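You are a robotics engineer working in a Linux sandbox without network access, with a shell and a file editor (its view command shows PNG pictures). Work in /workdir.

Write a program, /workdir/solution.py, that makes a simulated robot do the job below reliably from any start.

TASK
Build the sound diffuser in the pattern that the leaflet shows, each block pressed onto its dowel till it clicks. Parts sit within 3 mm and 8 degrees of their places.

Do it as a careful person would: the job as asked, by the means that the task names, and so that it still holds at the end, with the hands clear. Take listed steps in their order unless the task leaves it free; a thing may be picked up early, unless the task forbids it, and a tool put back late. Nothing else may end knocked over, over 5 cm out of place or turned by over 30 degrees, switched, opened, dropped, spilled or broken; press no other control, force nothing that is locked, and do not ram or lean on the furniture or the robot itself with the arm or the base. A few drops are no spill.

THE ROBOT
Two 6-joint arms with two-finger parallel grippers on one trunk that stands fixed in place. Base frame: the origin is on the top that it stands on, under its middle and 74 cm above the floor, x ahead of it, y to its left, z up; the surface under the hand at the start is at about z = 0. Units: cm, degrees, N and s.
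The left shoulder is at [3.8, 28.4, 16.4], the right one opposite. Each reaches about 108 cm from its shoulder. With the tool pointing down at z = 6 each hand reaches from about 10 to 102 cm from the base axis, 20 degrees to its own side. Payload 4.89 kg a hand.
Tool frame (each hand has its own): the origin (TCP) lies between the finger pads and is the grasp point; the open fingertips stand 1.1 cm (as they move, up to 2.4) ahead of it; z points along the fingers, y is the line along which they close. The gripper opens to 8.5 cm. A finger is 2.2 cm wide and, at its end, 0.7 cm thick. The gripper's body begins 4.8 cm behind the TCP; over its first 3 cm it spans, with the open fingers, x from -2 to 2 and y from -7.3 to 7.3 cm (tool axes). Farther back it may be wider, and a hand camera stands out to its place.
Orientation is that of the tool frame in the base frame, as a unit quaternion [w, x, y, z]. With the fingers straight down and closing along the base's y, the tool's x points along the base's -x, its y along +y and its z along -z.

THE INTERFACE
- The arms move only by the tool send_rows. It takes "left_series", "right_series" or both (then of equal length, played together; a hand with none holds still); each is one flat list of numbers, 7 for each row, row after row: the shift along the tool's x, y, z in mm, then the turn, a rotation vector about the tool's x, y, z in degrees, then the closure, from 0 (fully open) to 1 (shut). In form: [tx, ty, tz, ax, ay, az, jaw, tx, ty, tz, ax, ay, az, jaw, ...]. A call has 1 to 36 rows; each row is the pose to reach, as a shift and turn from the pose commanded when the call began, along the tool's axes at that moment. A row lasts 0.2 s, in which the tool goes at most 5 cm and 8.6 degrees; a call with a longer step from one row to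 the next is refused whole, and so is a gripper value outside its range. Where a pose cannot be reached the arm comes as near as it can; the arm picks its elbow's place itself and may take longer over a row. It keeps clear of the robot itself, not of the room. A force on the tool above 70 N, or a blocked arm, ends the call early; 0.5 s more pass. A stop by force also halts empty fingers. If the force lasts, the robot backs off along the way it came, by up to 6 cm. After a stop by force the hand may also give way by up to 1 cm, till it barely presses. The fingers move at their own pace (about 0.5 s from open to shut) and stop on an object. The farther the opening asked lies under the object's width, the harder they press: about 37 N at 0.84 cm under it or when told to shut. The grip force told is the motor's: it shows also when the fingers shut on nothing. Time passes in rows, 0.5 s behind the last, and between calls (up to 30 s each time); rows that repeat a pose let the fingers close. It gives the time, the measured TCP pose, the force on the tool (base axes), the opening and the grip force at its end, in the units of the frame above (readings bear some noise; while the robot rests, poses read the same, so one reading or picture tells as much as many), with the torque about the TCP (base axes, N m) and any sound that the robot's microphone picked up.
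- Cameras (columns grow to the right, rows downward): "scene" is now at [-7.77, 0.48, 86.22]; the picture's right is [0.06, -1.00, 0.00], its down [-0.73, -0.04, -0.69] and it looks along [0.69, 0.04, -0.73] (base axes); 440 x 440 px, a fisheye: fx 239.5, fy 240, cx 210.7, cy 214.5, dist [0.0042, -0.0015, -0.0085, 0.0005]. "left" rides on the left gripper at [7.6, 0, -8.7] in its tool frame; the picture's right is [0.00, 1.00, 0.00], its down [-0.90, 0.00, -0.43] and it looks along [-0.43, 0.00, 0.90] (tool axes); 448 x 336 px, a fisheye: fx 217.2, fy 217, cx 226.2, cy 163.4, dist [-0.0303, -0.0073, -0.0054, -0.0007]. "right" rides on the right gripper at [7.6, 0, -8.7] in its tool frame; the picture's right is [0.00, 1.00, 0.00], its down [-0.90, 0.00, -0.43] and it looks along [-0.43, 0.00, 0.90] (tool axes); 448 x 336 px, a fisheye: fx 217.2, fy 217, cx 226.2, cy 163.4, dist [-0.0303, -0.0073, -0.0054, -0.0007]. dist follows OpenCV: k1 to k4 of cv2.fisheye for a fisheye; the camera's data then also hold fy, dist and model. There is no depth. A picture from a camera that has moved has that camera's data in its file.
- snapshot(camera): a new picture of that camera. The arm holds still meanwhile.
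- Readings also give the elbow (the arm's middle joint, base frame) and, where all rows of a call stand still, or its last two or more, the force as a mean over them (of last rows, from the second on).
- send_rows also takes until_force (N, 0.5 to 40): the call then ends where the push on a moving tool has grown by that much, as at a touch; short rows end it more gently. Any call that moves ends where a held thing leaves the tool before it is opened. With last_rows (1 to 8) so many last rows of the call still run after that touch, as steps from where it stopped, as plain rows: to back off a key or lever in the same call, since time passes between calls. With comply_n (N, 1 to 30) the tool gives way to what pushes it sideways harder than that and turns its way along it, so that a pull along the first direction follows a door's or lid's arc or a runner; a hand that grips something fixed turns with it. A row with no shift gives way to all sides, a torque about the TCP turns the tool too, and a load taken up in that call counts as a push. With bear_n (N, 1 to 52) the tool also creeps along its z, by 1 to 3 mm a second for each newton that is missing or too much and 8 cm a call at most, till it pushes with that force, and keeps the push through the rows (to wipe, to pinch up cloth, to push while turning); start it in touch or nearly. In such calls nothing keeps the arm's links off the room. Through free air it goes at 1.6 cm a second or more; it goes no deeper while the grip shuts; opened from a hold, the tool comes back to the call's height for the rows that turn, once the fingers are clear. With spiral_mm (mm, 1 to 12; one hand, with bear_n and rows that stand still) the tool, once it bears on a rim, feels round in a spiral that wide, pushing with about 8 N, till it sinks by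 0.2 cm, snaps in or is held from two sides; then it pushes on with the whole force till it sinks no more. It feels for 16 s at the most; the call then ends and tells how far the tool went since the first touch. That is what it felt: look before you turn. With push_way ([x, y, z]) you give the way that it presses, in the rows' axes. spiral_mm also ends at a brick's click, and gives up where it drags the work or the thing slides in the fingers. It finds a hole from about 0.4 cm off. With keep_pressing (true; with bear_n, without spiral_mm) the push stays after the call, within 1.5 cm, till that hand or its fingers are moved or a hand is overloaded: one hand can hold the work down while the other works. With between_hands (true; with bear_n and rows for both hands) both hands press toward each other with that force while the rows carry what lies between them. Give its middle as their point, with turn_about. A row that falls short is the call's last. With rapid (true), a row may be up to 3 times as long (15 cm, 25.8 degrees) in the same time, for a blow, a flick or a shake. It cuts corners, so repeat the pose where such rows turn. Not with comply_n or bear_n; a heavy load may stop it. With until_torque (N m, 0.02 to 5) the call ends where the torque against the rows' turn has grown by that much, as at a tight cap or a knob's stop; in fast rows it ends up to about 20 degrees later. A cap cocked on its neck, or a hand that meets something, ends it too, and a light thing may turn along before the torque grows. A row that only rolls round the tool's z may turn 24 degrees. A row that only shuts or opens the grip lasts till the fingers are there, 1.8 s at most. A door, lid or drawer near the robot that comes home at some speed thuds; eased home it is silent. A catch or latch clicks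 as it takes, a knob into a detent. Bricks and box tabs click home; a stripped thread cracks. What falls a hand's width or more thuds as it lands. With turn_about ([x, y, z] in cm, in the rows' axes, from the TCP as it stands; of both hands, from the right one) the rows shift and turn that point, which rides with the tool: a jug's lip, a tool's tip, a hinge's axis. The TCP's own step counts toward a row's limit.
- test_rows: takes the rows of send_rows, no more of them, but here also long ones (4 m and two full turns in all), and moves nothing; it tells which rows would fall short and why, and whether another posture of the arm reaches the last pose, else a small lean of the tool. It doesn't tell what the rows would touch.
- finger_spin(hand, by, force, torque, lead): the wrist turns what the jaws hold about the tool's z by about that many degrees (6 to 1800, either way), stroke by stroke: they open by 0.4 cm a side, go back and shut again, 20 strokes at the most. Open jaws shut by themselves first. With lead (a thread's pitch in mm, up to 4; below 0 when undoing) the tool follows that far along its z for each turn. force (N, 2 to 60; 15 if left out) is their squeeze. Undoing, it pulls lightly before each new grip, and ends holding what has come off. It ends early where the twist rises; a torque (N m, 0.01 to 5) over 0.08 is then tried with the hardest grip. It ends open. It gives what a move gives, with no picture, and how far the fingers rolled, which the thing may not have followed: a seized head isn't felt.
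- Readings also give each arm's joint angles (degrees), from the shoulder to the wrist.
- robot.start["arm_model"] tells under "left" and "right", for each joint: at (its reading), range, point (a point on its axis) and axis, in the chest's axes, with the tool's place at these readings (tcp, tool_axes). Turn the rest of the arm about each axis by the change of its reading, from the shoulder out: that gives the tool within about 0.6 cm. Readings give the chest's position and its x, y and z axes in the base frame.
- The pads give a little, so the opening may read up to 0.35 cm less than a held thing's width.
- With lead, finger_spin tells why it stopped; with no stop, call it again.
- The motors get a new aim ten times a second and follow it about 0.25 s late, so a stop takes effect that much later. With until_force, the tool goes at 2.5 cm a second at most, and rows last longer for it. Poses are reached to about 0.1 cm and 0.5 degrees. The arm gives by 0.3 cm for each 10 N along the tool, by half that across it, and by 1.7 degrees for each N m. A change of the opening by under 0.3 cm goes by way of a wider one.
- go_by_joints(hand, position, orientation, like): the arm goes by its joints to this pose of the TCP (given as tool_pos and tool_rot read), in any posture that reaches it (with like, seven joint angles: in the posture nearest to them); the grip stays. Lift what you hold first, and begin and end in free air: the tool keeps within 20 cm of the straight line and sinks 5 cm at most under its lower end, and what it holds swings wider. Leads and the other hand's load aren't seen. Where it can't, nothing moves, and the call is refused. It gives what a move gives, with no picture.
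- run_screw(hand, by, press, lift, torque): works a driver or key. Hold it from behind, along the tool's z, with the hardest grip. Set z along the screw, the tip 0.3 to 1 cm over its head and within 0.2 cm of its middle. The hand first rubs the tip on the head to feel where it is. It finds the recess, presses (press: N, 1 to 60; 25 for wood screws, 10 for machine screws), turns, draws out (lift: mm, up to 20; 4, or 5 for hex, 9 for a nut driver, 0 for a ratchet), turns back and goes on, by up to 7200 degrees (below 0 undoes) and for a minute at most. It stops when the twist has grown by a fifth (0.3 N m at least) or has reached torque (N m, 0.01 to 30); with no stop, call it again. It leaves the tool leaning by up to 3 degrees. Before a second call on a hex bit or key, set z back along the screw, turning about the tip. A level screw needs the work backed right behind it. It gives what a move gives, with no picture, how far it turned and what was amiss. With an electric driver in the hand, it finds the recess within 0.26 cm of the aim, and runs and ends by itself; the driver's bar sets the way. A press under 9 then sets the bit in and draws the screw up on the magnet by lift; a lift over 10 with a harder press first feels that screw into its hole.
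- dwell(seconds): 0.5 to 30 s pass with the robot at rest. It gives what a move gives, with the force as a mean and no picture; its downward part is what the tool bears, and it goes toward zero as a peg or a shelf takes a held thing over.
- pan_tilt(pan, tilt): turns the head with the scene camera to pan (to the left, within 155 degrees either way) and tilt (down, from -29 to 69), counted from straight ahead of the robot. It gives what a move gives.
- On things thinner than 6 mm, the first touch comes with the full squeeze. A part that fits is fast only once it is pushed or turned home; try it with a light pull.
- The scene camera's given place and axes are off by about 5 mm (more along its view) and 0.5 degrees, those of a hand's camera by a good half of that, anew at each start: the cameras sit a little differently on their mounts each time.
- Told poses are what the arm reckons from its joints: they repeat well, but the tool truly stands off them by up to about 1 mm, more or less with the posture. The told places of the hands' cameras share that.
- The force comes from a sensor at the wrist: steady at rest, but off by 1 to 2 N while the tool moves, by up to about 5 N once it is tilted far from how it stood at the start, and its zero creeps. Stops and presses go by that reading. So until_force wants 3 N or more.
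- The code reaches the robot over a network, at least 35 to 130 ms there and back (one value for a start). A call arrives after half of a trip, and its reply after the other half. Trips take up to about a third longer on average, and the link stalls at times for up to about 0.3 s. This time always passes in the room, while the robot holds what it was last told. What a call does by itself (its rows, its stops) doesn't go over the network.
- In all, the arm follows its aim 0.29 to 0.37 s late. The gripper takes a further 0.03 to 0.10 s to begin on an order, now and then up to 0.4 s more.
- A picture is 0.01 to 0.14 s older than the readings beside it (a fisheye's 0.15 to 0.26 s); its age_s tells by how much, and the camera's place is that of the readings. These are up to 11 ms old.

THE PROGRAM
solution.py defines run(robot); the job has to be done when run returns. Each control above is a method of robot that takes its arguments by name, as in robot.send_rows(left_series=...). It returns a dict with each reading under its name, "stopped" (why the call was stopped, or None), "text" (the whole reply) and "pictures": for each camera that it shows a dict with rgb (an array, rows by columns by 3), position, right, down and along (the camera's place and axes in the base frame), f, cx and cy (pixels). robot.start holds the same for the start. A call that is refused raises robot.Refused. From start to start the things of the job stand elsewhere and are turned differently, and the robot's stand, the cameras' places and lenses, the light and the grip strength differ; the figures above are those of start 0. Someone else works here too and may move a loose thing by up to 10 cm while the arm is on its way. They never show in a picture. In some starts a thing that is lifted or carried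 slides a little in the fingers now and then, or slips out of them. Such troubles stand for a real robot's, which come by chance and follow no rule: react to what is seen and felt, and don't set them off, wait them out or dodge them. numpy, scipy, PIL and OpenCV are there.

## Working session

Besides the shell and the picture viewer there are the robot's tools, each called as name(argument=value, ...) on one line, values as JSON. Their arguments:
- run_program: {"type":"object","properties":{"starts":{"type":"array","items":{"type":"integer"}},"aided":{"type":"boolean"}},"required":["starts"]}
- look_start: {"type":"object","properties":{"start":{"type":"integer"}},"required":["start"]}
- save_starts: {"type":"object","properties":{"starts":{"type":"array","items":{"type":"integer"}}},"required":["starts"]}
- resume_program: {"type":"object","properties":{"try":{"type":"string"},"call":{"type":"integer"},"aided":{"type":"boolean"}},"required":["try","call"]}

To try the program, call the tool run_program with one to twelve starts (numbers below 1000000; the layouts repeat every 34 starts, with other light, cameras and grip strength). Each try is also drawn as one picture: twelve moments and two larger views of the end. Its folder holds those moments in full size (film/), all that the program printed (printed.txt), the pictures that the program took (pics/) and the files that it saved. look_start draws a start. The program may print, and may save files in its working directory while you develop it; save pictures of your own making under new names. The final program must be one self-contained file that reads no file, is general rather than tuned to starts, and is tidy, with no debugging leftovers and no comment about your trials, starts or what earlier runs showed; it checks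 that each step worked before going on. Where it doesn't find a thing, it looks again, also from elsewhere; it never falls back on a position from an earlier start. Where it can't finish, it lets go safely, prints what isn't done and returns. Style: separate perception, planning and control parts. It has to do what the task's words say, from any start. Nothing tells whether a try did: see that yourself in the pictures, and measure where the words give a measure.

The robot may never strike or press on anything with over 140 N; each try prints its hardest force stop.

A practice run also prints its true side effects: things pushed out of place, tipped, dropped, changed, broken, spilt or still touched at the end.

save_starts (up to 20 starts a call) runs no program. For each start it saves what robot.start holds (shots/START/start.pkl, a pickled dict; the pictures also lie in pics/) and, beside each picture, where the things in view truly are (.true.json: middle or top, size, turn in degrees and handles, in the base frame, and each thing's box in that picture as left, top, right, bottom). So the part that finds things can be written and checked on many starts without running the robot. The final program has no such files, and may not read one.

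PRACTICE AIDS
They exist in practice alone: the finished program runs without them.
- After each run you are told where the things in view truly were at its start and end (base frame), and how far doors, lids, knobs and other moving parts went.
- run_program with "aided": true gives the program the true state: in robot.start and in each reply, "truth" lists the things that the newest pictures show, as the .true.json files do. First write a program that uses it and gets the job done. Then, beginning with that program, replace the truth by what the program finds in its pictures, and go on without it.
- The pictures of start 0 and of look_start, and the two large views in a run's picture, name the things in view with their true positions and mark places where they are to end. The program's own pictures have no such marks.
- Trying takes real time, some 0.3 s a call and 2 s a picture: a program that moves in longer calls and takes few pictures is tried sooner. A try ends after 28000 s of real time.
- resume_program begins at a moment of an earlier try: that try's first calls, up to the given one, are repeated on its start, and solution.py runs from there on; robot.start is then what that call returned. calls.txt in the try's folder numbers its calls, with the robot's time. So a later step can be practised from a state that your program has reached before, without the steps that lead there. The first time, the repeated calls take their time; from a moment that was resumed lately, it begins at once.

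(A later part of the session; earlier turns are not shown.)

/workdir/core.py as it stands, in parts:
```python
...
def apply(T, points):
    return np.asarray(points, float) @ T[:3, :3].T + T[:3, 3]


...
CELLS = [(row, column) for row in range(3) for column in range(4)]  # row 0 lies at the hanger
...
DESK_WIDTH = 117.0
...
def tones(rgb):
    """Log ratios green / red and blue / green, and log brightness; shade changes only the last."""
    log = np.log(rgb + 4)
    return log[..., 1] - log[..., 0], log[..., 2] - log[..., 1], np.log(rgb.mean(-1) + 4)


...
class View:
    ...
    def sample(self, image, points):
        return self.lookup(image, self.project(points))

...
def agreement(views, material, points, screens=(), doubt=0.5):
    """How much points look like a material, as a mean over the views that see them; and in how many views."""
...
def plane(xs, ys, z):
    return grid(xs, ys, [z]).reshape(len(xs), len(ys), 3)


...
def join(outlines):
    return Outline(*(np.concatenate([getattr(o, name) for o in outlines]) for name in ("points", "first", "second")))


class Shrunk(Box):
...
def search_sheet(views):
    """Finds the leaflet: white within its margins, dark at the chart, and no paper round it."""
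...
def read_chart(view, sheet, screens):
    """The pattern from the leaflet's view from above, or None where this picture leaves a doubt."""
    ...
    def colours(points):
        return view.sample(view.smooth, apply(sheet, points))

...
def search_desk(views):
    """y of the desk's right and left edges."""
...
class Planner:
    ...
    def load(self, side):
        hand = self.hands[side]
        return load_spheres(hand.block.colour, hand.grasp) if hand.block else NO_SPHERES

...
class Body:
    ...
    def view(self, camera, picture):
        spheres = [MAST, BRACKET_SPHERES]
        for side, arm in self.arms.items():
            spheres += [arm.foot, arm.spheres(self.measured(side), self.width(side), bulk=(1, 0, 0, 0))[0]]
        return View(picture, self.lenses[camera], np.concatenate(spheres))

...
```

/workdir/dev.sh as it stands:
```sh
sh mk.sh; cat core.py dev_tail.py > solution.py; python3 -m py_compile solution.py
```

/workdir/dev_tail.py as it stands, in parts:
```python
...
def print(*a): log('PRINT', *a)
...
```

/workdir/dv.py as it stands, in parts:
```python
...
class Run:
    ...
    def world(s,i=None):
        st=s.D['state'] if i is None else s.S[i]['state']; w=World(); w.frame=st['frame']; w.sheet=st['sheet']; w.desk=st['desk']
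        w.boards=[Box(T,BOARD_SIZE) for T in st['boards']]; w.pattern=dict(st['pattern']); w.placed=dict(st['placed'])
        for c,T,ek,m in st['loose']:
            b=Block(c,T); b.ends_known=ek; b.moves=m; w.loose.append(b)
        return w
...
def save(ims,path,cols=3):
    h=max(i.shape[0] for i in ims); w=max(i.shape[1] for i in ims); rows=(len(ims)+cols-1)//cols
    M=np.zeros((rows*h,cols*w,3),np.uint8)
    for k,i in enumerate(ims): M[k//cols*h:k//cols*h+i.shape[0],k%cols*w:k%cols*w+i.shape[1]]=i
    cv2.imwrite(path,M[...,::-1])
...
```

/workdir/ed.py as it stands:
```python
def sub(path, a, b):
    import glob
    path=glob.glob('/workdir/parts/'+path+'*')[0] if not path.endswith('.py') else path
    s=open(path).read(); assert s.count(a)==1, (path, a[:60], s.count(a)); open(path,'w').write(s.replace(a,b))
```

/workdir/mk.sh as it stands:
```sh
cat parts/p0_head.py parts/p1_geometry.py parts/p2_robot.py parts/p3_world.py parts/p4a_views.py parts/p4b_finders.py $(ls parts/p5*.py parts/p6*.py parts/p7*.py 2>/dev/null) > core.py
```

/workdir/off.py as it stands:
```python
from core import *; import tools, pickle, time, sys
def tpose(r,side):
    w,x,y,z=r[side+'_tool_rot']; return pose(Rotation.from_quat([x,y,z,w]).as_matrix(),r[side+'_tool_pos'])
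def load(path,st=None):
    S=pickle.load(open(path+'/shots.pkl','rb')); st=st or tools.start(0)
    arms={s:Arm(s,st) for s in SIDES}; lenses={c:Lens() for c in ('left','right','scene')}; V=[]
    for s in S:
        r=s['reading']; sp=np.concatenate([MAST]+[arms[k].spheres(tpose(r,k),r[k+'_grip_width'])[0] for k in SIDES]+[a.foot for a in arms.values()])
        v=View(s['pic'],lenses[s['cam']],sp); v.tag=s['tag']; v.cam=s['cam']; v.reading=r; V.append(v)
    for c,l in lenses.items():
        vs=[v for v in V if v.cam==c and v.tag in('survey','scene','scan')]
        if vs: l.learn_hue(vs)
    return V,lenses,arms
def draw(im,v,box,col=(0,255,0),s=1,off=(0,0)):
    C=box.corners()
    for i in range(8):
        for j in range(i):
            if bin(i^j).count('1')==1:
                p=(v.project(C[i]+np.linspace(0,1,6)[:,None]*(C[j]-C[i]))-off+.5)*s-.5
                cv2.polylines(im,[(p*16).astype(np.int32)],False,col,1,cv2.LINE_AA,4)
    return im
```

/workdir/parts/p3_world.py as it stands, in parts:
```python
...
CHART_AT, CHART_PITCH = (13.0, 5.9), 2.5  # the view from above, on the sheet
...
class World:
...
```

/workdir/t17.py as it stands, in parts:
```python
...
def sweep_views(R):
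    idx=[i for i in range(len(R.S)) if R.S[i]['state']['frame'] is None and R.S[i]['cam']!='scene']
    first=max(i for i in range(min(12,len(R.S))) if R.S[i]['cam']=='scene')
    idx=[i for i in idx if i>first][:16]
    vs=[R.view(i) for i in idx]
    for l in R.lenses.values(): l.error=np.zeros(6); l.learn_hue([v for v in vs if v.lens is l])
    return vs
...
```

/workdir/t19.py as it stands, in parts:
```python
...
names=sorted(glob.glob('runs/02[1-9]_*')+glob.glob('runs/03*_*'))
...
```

```bash
cd /workdir; cat > t20.py <<'E'
from t17 import *
R=Run('029_start95'); vs=sweep_views(R); w=World(); w.sheet=search_sheet(vs); good=R.D['state']['pattern']
idx=[i for i in range(len(R.S)) if not R.S[i]['state']['pattern'] and R.S[i]['state']['frame'] is not None]
close=[R.view(i) for i in idx][:8]; ims=[]
for v in vs+close:
    r=read_chart(v,w.sheet,[])
    if r:
        print(v.n,v.cam,r==good,''.join(c[:3][-1] for c in r.values()),np.linalg.norm(v.eye-apply(w.sheet,(*CHART_AT,0))).round())
        P=apply(w.sheet,plane(CHART_AT[0]+np.arange(-7,7,.05),CHART_AT[1]+np.arange(-7,7,.05),0)); ims.append(np.ascontiguousarray(np.rot90(v.sample(v.rgb,P)).astype(np.uint8)))
R=Run('029_start91'); vs=sweep_views(R)
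ys = np.arange(-90, 90, 0.5); points = plane(np.arange(10, 70, 1.5), ys, 0)
wood = np.median(agreement(vs, "desk", points, doubt=0.05)[0] + agreement(vs, "board", points, doubt=0.05)[0], 0)
print(dict(zip(ys[24:50:2],wood[24:50:2].round(2).tolist())).items()); print([(float(a),round(float(b),2)) for a,b in zip(ys[256:286:2],wood[256:286:2])])
save(ims,'v/a.png',6)
E
python3 t20.py | sed 's/np.float64//g'; grep -n "desk" parts/p3_world.py; sed -n 1,111p parts/p3_world.py
```

```text
19 right True aaeuaeuaeuaa 55.0
20 right True aaeuaeuaeuaa 45.0
22 right True aaeuaeuaeuaa 44.0
23 right True aaeuaeuaeuaa 56.0
26 left False aaueaueaueaa 54.0
29 right False aaueaueaueaa 54.0
dict_items([((-78.0), 0.07), ((-77.0), 0.07), ((-76.0), 0.06), ((-75.0), 0.1), ((-74.0), 0.09), ((-73.0), 0.77), ((-72.0), 0.92), ((-71.0), 0.93), ((-70.0), 0.93), ((-69.0), 0.93), ((-68.0), 0.91), ((-67.0), 0.89), ((-66.0), 0.87)])
[(38.0, 0.97), (39.0, 0.96), (40.0, 0.97), (41.0, 0.97), (42.0, 0.97), (43.0, 0.98), (44.0, 0.98), (45.0, 0.97), (46.0, 0.95), (47.0, 0.89), (48.0, 0.14), (49.0, 0.0), (50.0, 0.0), (51.0, 0.0), (52.0, 0.0)]
55:        self.desk = None  # y of the desk's right and left edges
66:    def on_desk(self, points, inset):
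67:        right, left = self.desk or (-99, 99)
98:        right, left = self.desk or (-50, 42)
# ======================================================================================
# The things of the job
# ======================================================================================
WIDTH = 4.5
HEIGHTS = {"cream": 3.0, "orange": 5.5, "blue": 8.0, "black": 10.5}  # in the order of the leaflet's steps
COLOURS = list(HEIGHTS)
EDGE_INSET = 0.018  # a block's edges show this far inside its nominal size
EACH = 3  # blocks of each colour
CELLS = [(row, column) for row in range(3) for column in range(4)]  # row 0 lies at the hanger
PITCH, PLATE_TOP, RIM_TOP = 4.7, 2.0, 2.3
DOWEL_RADIUS, DOWEL_EDGE, DOWEL_TOP = 0.39, 2.95, 3.2  # a chamfer lies between its edge and its top
FRAME_SIZE = (21.2, 16.5, RIM_TOP)
HANGER = Box(pose(p=(0, 9.8, 1.0)), (4.8, 3.1, 2.0))  # in the frame's own axes
BOARD_SIZE = (31.0, 28.0, 1.1)
SHEET_SIZE, SHEET_SLOPE = (42.0, 31.2), 58.0
CHART_AT, CHART_PITCH = (13.0, 5.9), 2.5  # the view from above, on the sheet
DESK_WIDTH = 117.0


def block_size(colour):
    return WIDTH, WIDTH, HEIGHTS[colour]


def cell_offset(cell):
    """Place of a cell from the middle of the grid, in pitches."""
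    return np.array([cell[1] - 1.5, 1.0 - cell[0]])


def seat(cell, colour):
    """Pose of a block that sits home on its dowel, in the frame's own axes."""
    return pose(p=(*PITCH * cell_offset(cell), PLATE_TOP + HEIGHTS[colour] / 2))


class Block(Box):
    """A loose block. Once `ends_known`, its hole lies at its own -z end."""

    def __init__(self, colour, T, support=1.0, views=()):
        super().__init__(T, block_size(colour))
        self.colour, self.support, self.views = colour, support, list(views)
        self.ends_known = self.ends_sought = self.examined = False
        self.moves = 0  # how often the robot has set it down

    def turn_ends(self):
        self.T = self.T @ pose(turn(X, 180))

    def turns_left(self):
        """Quarter turns that bring the hole down: 0 standing, 1 lying, 2 on its head."""
        return int(np.round(angle_between(self.T[:3, 2], Z) / 90))


class World:
    def __init__(self):
        self.frame = None  # pose of the middle of the dowel grid; +y points to the hanger
        self.sheet = None  # pose of the middle of the leaflet's lower edge; z is the sheet's normal
        self.desk = None  # y of the desk's right and left edges
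        self.boards, self.loose = [], []
        self.pattern, self.placed = {}, {}  # cell: colour

    def due(self):
        """The colour of the leaflet's step that is next; None when all are done."""
        return next((colour for colour in COLOURS if list(self.placed.values()).count(colour) < EACH), None)

    def free_cells(self, colour):
        return [cell for cell in CELLS if self.pattern[cell] == colour and cell not in self.placed]

    def on_desk(self, points, inset):
        right, left = self.desk or (-99, 99)
        return (points[..., 1] > right + inset) & (points[..., 1] < left + 6 - inset)

    def board_edge(self, points):
        """Level distance from the nearest board's edge; below 0 over a board."""
        far = np.full(np.shape(points)[:-1], 99.0)
        return np.min([far] + [Box(board.T, (*BOARD_SIZE[:2], 99)).distance(points) for board in self.boards], axis=0)

    def placed_boxes(self, frame=None):
        frame = self.frame if frame is None else frame
        return [Box(frame @ seat(cell, colour), block_size(colour)) for cell, colour in self.placed.items()]

    def frame_boxes(self):
        """The plate, its hanger and the free dowels."""
        if self.frame is None:
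            return []
        dowels = [Box(self.frame @ pose(p=(*PITCH * cell_offset(cell), DOWEL_TOP / 2)), (2 * DOWEL_RADIUS, 2 * DOWEL_RADIUS, DOWEL_TOP))
                  for cell in CELLS if cell not in self.placed]
        return [Box(self.frame @ pose(p=(0, 0, RIM_TOP / 2)), FRAME_SIZE), Box(self.frame @ HANGER.T, 2 * HANGER.half), *dowels]

    def leaflet_boxes(self):
        """The leaning sheet, and the stand behind it."""
        if self.sheet is None:
            return []
        width, length = SHEET_SIZE
        upright = self.sheet @ pose(turn(X, -SHEET_SLOPE))
        return [Box(self.sheet @ pose(p=(0, length / 2, -0.5)), (width, length, 1.0)),
                Box(upright @ pose(p=(0, 12.5, 4)), (width, 15, 8)), Box(upright @ pose(p=(0, 16.5, 9)), (width, 8, 18))]

    def keep_out(self):
        """The neighbouring benches with what stands on them, and wherever the leaflet may be till it is found."""
        right, left = self.desk or (-50, 42)
        zones = [((-20, -150, 0), (100, right, 12.5)), ((-20, -150, 0), (100, right - 5, 31)), ((2, -150, 0), (23, right - 1, 29.5)),
                 ((-20, left + 8, 0), (100, 150, 7)), ((-20, left + 12, 0), (100, 150, 28))]
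        if self.sheet is None:
            zones.append(((44, -45, 0), (100, 45, 27)))
        return [Box.between(*zone) for zone in zones]

    def standing_boxes(self):
        """All but the loose blocks."""
        return self.frame_boxes() + self.placed_boxes() + self.leaflet_boxes() + self.boards + self.keep_out() + [BRACKET]

    def screens(self, but=None):
        """What may hide something from a camera."""
        return [block for block in self.loose if block is not but] + self.placed_boxes() + self.leaflet_boxes()[:1] + [BRACKET]
```

View /workdir/v/a.png

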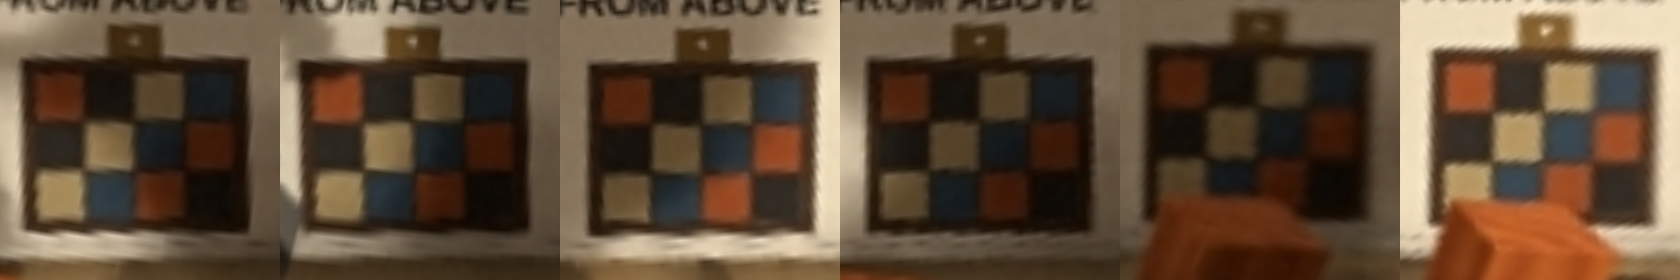

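```bash
cd /workdir; python3 - <<'E'
from ed import sub
sub('p4b','''    upper, lower = (tones(colours(place + way * hanger))[1].mean() for way in (1, -1))
    return dict(zip(CELLS, (str(name) for name in (names if upper < lower else names[::-1]))))
''','''    for way in (1, -1):
        if tones(colours(place + way * hanger))[1].mean() < tones(paper)[1] - 0.25:
            return dict(zip(CELLS, (str(name) for name in names[::way])))
    return None
''')
sub('p4b','''    span = int(DESK_WIDTH / 0.5)
    first = int(np.convolve(inside, np.ones(span), "valid").argmax())
    return ys[first], ys[first] + DESK_WIDTH
''','''    fits = np.convolve(inside, np.ones(int(DESK_WIDTH / 0.5)), "valid")
    right = ys[(fits - 0.2 * ys[:len(fits)]).argmax()]  # the wood may reach farther on the left
    return right, right + DESK_WIDTH
''')
E
./mk.sh; cp a0.txt b0.txt; cp a1.txt b1.txt; (python3 t19.py 0 > a0.txt &  python3 t19.py 1 > a1.txt; wait); diff <(cat b0.txt b1.txt) <(cat a0.txt a1.txt) | grep '^[<>]' | sort -k2,2 -s | sed 's/frame.*reads/reads/; s/boards.*lay//'
```

```text
< 021_start39 reads 5 bad 0 desk -63.0  5
> 021_start39 reads 5 bad 0 desk -83.5  5
< 021_start42 reads 4 bad 0 desk -58.0  8
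> 021_start42 reads 4 bad 0 desk -73.0  8
< 021_start63 reads 8 bad 0 desk -63.0  29
> 021_start63 reads 8 bad 0 desk -83.5  29
< 022_start41 reads 3 bad 0 desk -63.0  7
> 022_start41 reads 3 bad 0 desk -81.5  7
< 022_start43 reads 7 bad 0 desk -63.5  9
> 022_start43 reads 7 bad 0 desk -80.0  9
< 022_start45 reads 2 bad 0 desk -53.5  11
> 022_start45 reads 1 bad 0 desk -53.5  11
< 022_start46 reads 5 bad 0 desk -63.5  12
> 022_start46 reads 5 bad 0 desk -83.5  12
< 022_start49 reads 6 bad 0 desk -59.0  15
> 022_start49 reads 6 bad 0 desk -72.5  15
< 022_start51 reads 4 bad 0 desk -58.0  17
> 022_start51 reads 3 bad 0 desk -73.0  17
< 022_start53 reads 6 bad 0 desk -63.5  19
> 022_start53 reads 6 bad 0 desk -80.5  19
< 023_start55 reads 4 bad 0 desk -58.5  21
> 023_start55 reads 4 bad 0 desk -72.5  21
< 023_start56 reads 5 bad 0 desk -68.0  22
> 023_start56 reads 5 bad 0 desk -68.5  22
< 023_start59 reads 8 bad 0 desk -63.0  25
> 023_start59 reads 8 bad 0 desk -83.5  25
< 023_start61 reads 7 bad 0 desk -63.0  27
> 023_start61 reads 7 bad 0 desk -79.5  27
< 023_start65 reads 8 bad 0 desk -53.5  31
> 023_start65 reads 7 bad 0 desk -53.5  31
< 023_start67 reads 6 bad 0 desk -63.5  33
> 023_start67 reads 6 bad 0 desk -84.0  33
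< 026_start330 reads 5 bad 0 desk -53.5  24
> 026_start330 reads 5 bad 0 desk -54.0  24
< 028_start330 reads 5 bad 0 desk -53.5  24
> 028_start330 reads 5 bad 0 desk -54.0  24
< 029_start83 reads 6 bad 0 desk -58.5  15
> 029_start83 reads 6 bad 0 desk -72.5  15
< 029_start85 reads 5 bad 0 desk -58.0  17
> 029_start85 reads 4 bad 0 desk -58.5  17
< 029_start86 reads 6 bad 0 desk -53.0  18
> 029_start86 reads 5 bad 0 desk -53.0  18
< 029_start87 reads 5 bad 0 desk -63.5  19
> 029_start87 reads 5 bad 0 desk -81.5  19
< 029_start89 reads 5 bad 0 desk -59.0  21
> 029_start89 reads 5 bad 0 desk -72.5  21
< 029_start90 reads 3 bad 0 desk -68.5  22
> 029_start90 reads 3 bad 0 desk -69.0  22
< 029_start91 reads 6 bad 0 desk -69.5  23
> 029_start91 reads 6 bad 0 desk -73.0  23
< 029_start93 reads 4 bad 0 desk -63.5  25
> 029_start93 reads 4 bad 0 desk -84.0  25
< 029_start95 reads 4 bad 2 desk -63.5  27
> 029_start95 reads 6 bad 0 desk -83.5  27
< 030_start100 reads 5 bad 0 desk -68.5  32
> 030_start100 reads 5 bad 0 desk -69.0  32
< 030_start101 reads 3 bad 0 desk -63.5  33
> 030_start101 reads 3 bad 0 desk -83.0  33
< 030_start102 reads 6 bad 0 desk -58.5  0
> 030_start102 reads 6 bad 0 desk -78.0  0
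< 030_start105 reads 5 bad 0 desk -63.5  3
> 030_start105 reads 5 bad 0 desk -83.5  3
< 030_start107 reads 8 bad 0 desk -63.5  5
> 030_start107 reads 8 bad 0 desk -83.5  5
< 030_start96 reads 5 bad 0 desk -58.5  28
> 030_start96 reads 4 bad 0 desk -77.5  28
< 030_start97 reads 6 bad 0 desk -63.5  29
> 030_start97 reads 5 bad 0 desk -83.5  29
```

```bash
cd /workdir; python3 - <<'E'
from ed import sub
sub('p4b','''    fits = np.convolve(inside, np.ones(int(DESK_WIDTH / 0.5)), "valid")
    right = ys[(fits - 0.2 * ys[:len(fits)]).argmax()]  # the wood may reach farther on the left
    return right, right + DESK_WIDTH
''','''    profile = np.concatenate([np.full(4, -2.0), np.ones(int(DESK_WIDTH / 0.5))])  # a dark seam, then the desk
    right = ys[np.correlate(inside, profile, "valid").argmax() + 4]
    return right, right + DESK_WIDTH
''')
E
./mk.sh; cat > t21.py <<'E'
from t17 import *
old={l.split()[0]:float(l.split('desk')[1].split()[0]) for f in ('b0.txt','b1.txt') for l in open(f)}
for name in sorted(old)[int(sys.argv[1])::2]:
    d=search_desk(sweep_views(Run(name)))[0]
    if abs(d-old[name])>0.1: print(name,old[name],d)
E
(python3 t21.py 0 &  python3 t21.py 1; wait)
```

```text
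021_start42 -58.0 -58.5
022_start51 -58.0 -58.5
023_start57 -73.0 -73.5
026_start330 -53.5 -54.0
028_start330 -53.5 -54.0
029_start85 -58.0 -58.5
029_start87 -63.5 -64.0
029_start91 -69.5 -73.0
030_start100 -68.5 -69.0
030_start102 -58.5 -78.5
030_start104 -67.5 -68.0
021_start38 -73.0 -73.5
023_start56 -68.0 -68.5
023_start61 -63.0 -63.5
026_start58 -53.5 -54.0
028_start92 -53.0 -53.5
029_start88 -73.5 -74.0
029_start90 -68.5 -69.0
029_start93 -63.5 -65.0
029_start95 -63.5 -64.0
030_start101 -63.5 -84.5
030_start103 -68.5 -69.0
```

```bash
cd /workdir; cat > t22.py <<'E'
from t17 import *
old={l.split()[0]:float(l.split('desk')[1].split()[0]) for f in ('b0.txt','b1.txt') for l in open(f)}
P={}
for name in sorted(old)[int(sys.argv[1])::2]:
    vs=sweep_views(Run(name)); ys = np.arange(-90, 90, 0.5); points = plane(np.arange(10, 70, 1.5), ys, 0)
    d,c=agreement(vs, "desk", points, doubt=0.05); P[name]=(d,agreement(vs, "board", points, doubt=0.05)[0],c)
pickle.dump(P,open(f'desk{sys.argv[1]}.pkl','wb'))
E
(python3 t22.py 0 &  python3 t22.py 1; wait); cat > t23.py <<'E'
import pickle,numpy as np,cv2
P={**pickle.load(open('desk0.pkl','rb')),**pickle.load(open('desk1.pkl','rb'))}
old={l.split()[0]:float(l.split('desk')[1].split()[0]) for f in ('b0.txt','b1.txt') for l in open(f)}
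rows=[]
for n in sorted(P,key=old.get):
    d,b,c=P[n]; r=np.stack([np.median(d,0),np.median(d+b,0),np.median(b,0)*0],-1); im=np.repeat(np.repeat((np.clip(r,0,1)*255).astype(np.uint8)[None],11,0),3,1).copy()
    im=np.concatenate([im,np.zeros((11,110,3),np.uint8)],1); cv2.putText(im,n,(1084,9),0,0.35,(255,255,255),1); im[:3,int((old[n]+90)*6):int((old[n]+90)*6)+2]=(255,0,255); rows.append(im)
cv2.imwrite('v/a.png',np.concatenate(rows)[...,::-1])
E
python3 t23.py
```

```text
(no output)
```

View /workdir/v/a.png

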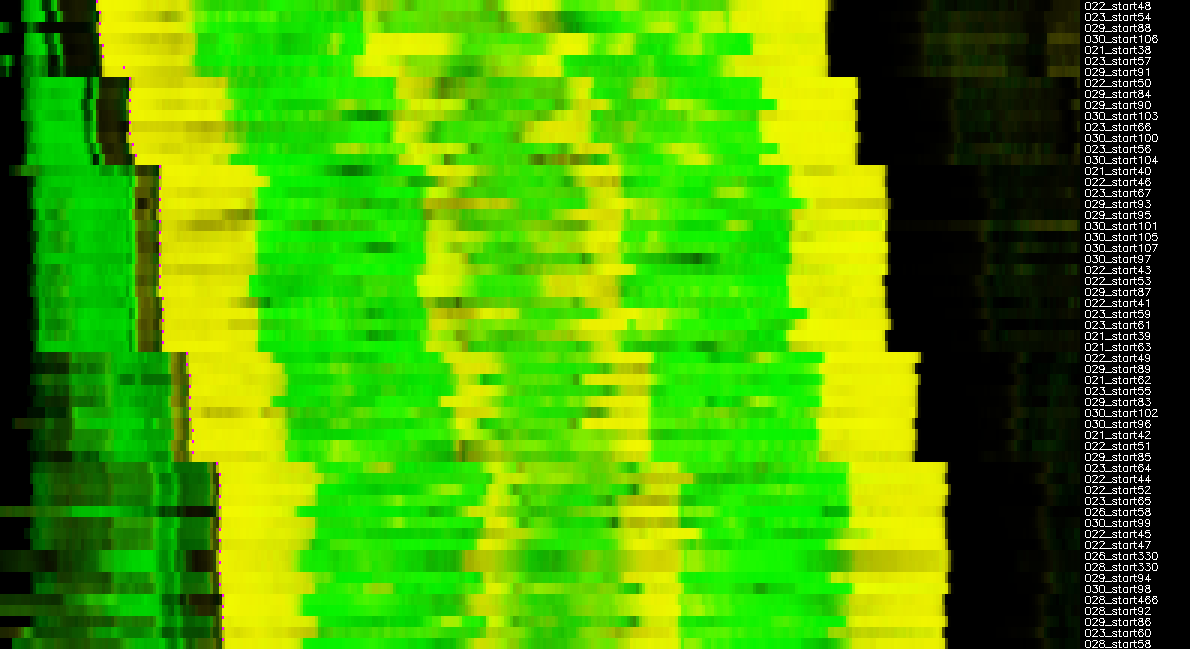

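```bash
cd /workdir; grep -n "desk\[\|\.desk\|DESK_W" parts/* | cut -c1-190; python3 - <<'E'
import pickle,numpy as np
P={**pickle.load(open('desk0.pkl','rb')),**pickle.load(open('desk1.pkl','rb'))}
ys=np.arange(-90,90,.5); out=[]
for n,(d,b,c) in P.items():
    wood=np.median(d,0)
    step=np.correlate(wood,np.repeat([-1,1],12),'same')
    k=242; s=step[:-k]-step[k:]; i=s.argmax(); far=np.abs(np.arange(len(s))-i)>8
    out.append((ys[i],round(s[i],1),round(s[far].max(),1),n))
out.sort(); print(sorted({o[0] for o in out})); print(min(o[1] for o in out),max(o[2] for o in out),min(o[1]-o[2] for o in out))
E
```

```text
parts/p3_world.py:17:DESK_WIDTH = 117.0
parts/p3_world.py:55:        self.desk = None  # y of the desk's right and left edges
parts/p3_world.py:67:        right, left = self.desk or (-99, 99)
parts/p3_world.py:98:        right, left = self.desk or (-50, 42)
parts/p4b_finders.py:169:    profile = np.concatenate([np.full(4, -2.0), np.ones(int(DESK_WIDTH / 0.5))])  # a dark seam, then the desk
parts/p4b_finders.py:171:    return right, right + DESK_WIDTH
parts/p4b_finders.py:178:    evidence[(world.frame_boxes()[0].distance(points) < 0.5) | (points[..., 1] < world.desk[0])] = -0.5
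parts/p5_planning.py:492:        spots = grid(np.arange(16, 59, 2.5), np.arange(world.desk[0] + 10, world.desk[1] - 7, 2.5), [0])
parts/p7_task.py:80:            world.desk, world.sheet = search_desk(views), search_sheet(views)
parts/p7_task.py:171:            spots = grid(np.arange(5, 76, 3), np.arange(world.desk[0] + 2, world.desk[1], 3), [2.5])
[np.float64(-73.5), np.float64(-73.0), np.float64(-68.5), np.float64(-68.0), np.float64(-63.5), np.float64(-63.0), np.float64(-58.5), np.float64(-58.0), np.float64(-53.5), np.float64(-53.0)]
16.4 9.6 9.799999999999999
```

```bash
cd /workdir; python3 - <<'E'
from ed import sub
sub('p4b','''    points = plane(np.arange(10, 70, 1.5), ys, 0)
    wood = np.median(agreement(views, "desk", points, doubt=0.05)[0] + agreement(views, "board", points, doubt=0.05)[0], 0)
    inside = np.clip(wood, 0, 0.7) - 0.35
    profile = np.concatenate([np.full(4, -2.0), np.ones(int(DESK_WIDTH / 0.5))])  # a dark seam, then the desk
    right = ys[np.correlate(inside, profile, "valid").argmax() + 4]
    return right, right + DESK_WIDTH
''','''    wood = np.median(agreement(views, "desk", plane(np.arange(10, 70, 1.5), ys, 0), doubt=0.05)[0], 0)
    rise, span = np.correlate(wood, np.repeat([-1, 1], 12), "same"), int(DESK_WIDTH / 0.5)
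    right = ys[(rise[:-span] - rise[span:]).argmax()]
    return right, right + DESK_WIDTH
''')
sub('p3','DESK_WIDTH = 117.0','DESK_WIDTH = 121.0')
sub('p3','left + 6 - inset','left + 2 - inset')
sub('p3','(-50, 42)','(-50, 46)')
sub('p3','(-20, left + 8, 0)','(-20, left + 4, 0)')
sub('p3','(-20, left + 12, 0)','(-20, left + 8, 0)')
sub('p5','world.desk[1] - 7, 2.5','world.desk[1] - 11, 2.5')
sub('p7','np.arange(world.desk[0] + 2, world.desk[1], 3)','np.arange(world.desk[0] + 2, world.desk[1] - 2, 3)')
E
sed -i "s/w.desk=st\['desk'\]/w.desk=st['desk'] and (st['desk'][0],st['desk'][0]+DESK_WIDTH)/" dv.py; grep -n "desk" fuzz.py | head; ./mk.sh; (python3 t21.py 0 &  python3 t21.py 1; wait) | awk '($3-$2>0.6)||($2-$3>0.6)'
```

```text
39:        if not (12 < c[0] < 64 and w.desk[0] + 5 < c[1] < w.desk[1] - 5): continue
029_start91 -69.5 -73.0
```

```bash
cd /workdir && ./mk.sh && ./dev.sh && wc -l solution.py core.py
```

```text
  2405 solution.py
  2336 core.py
  4741 total
```

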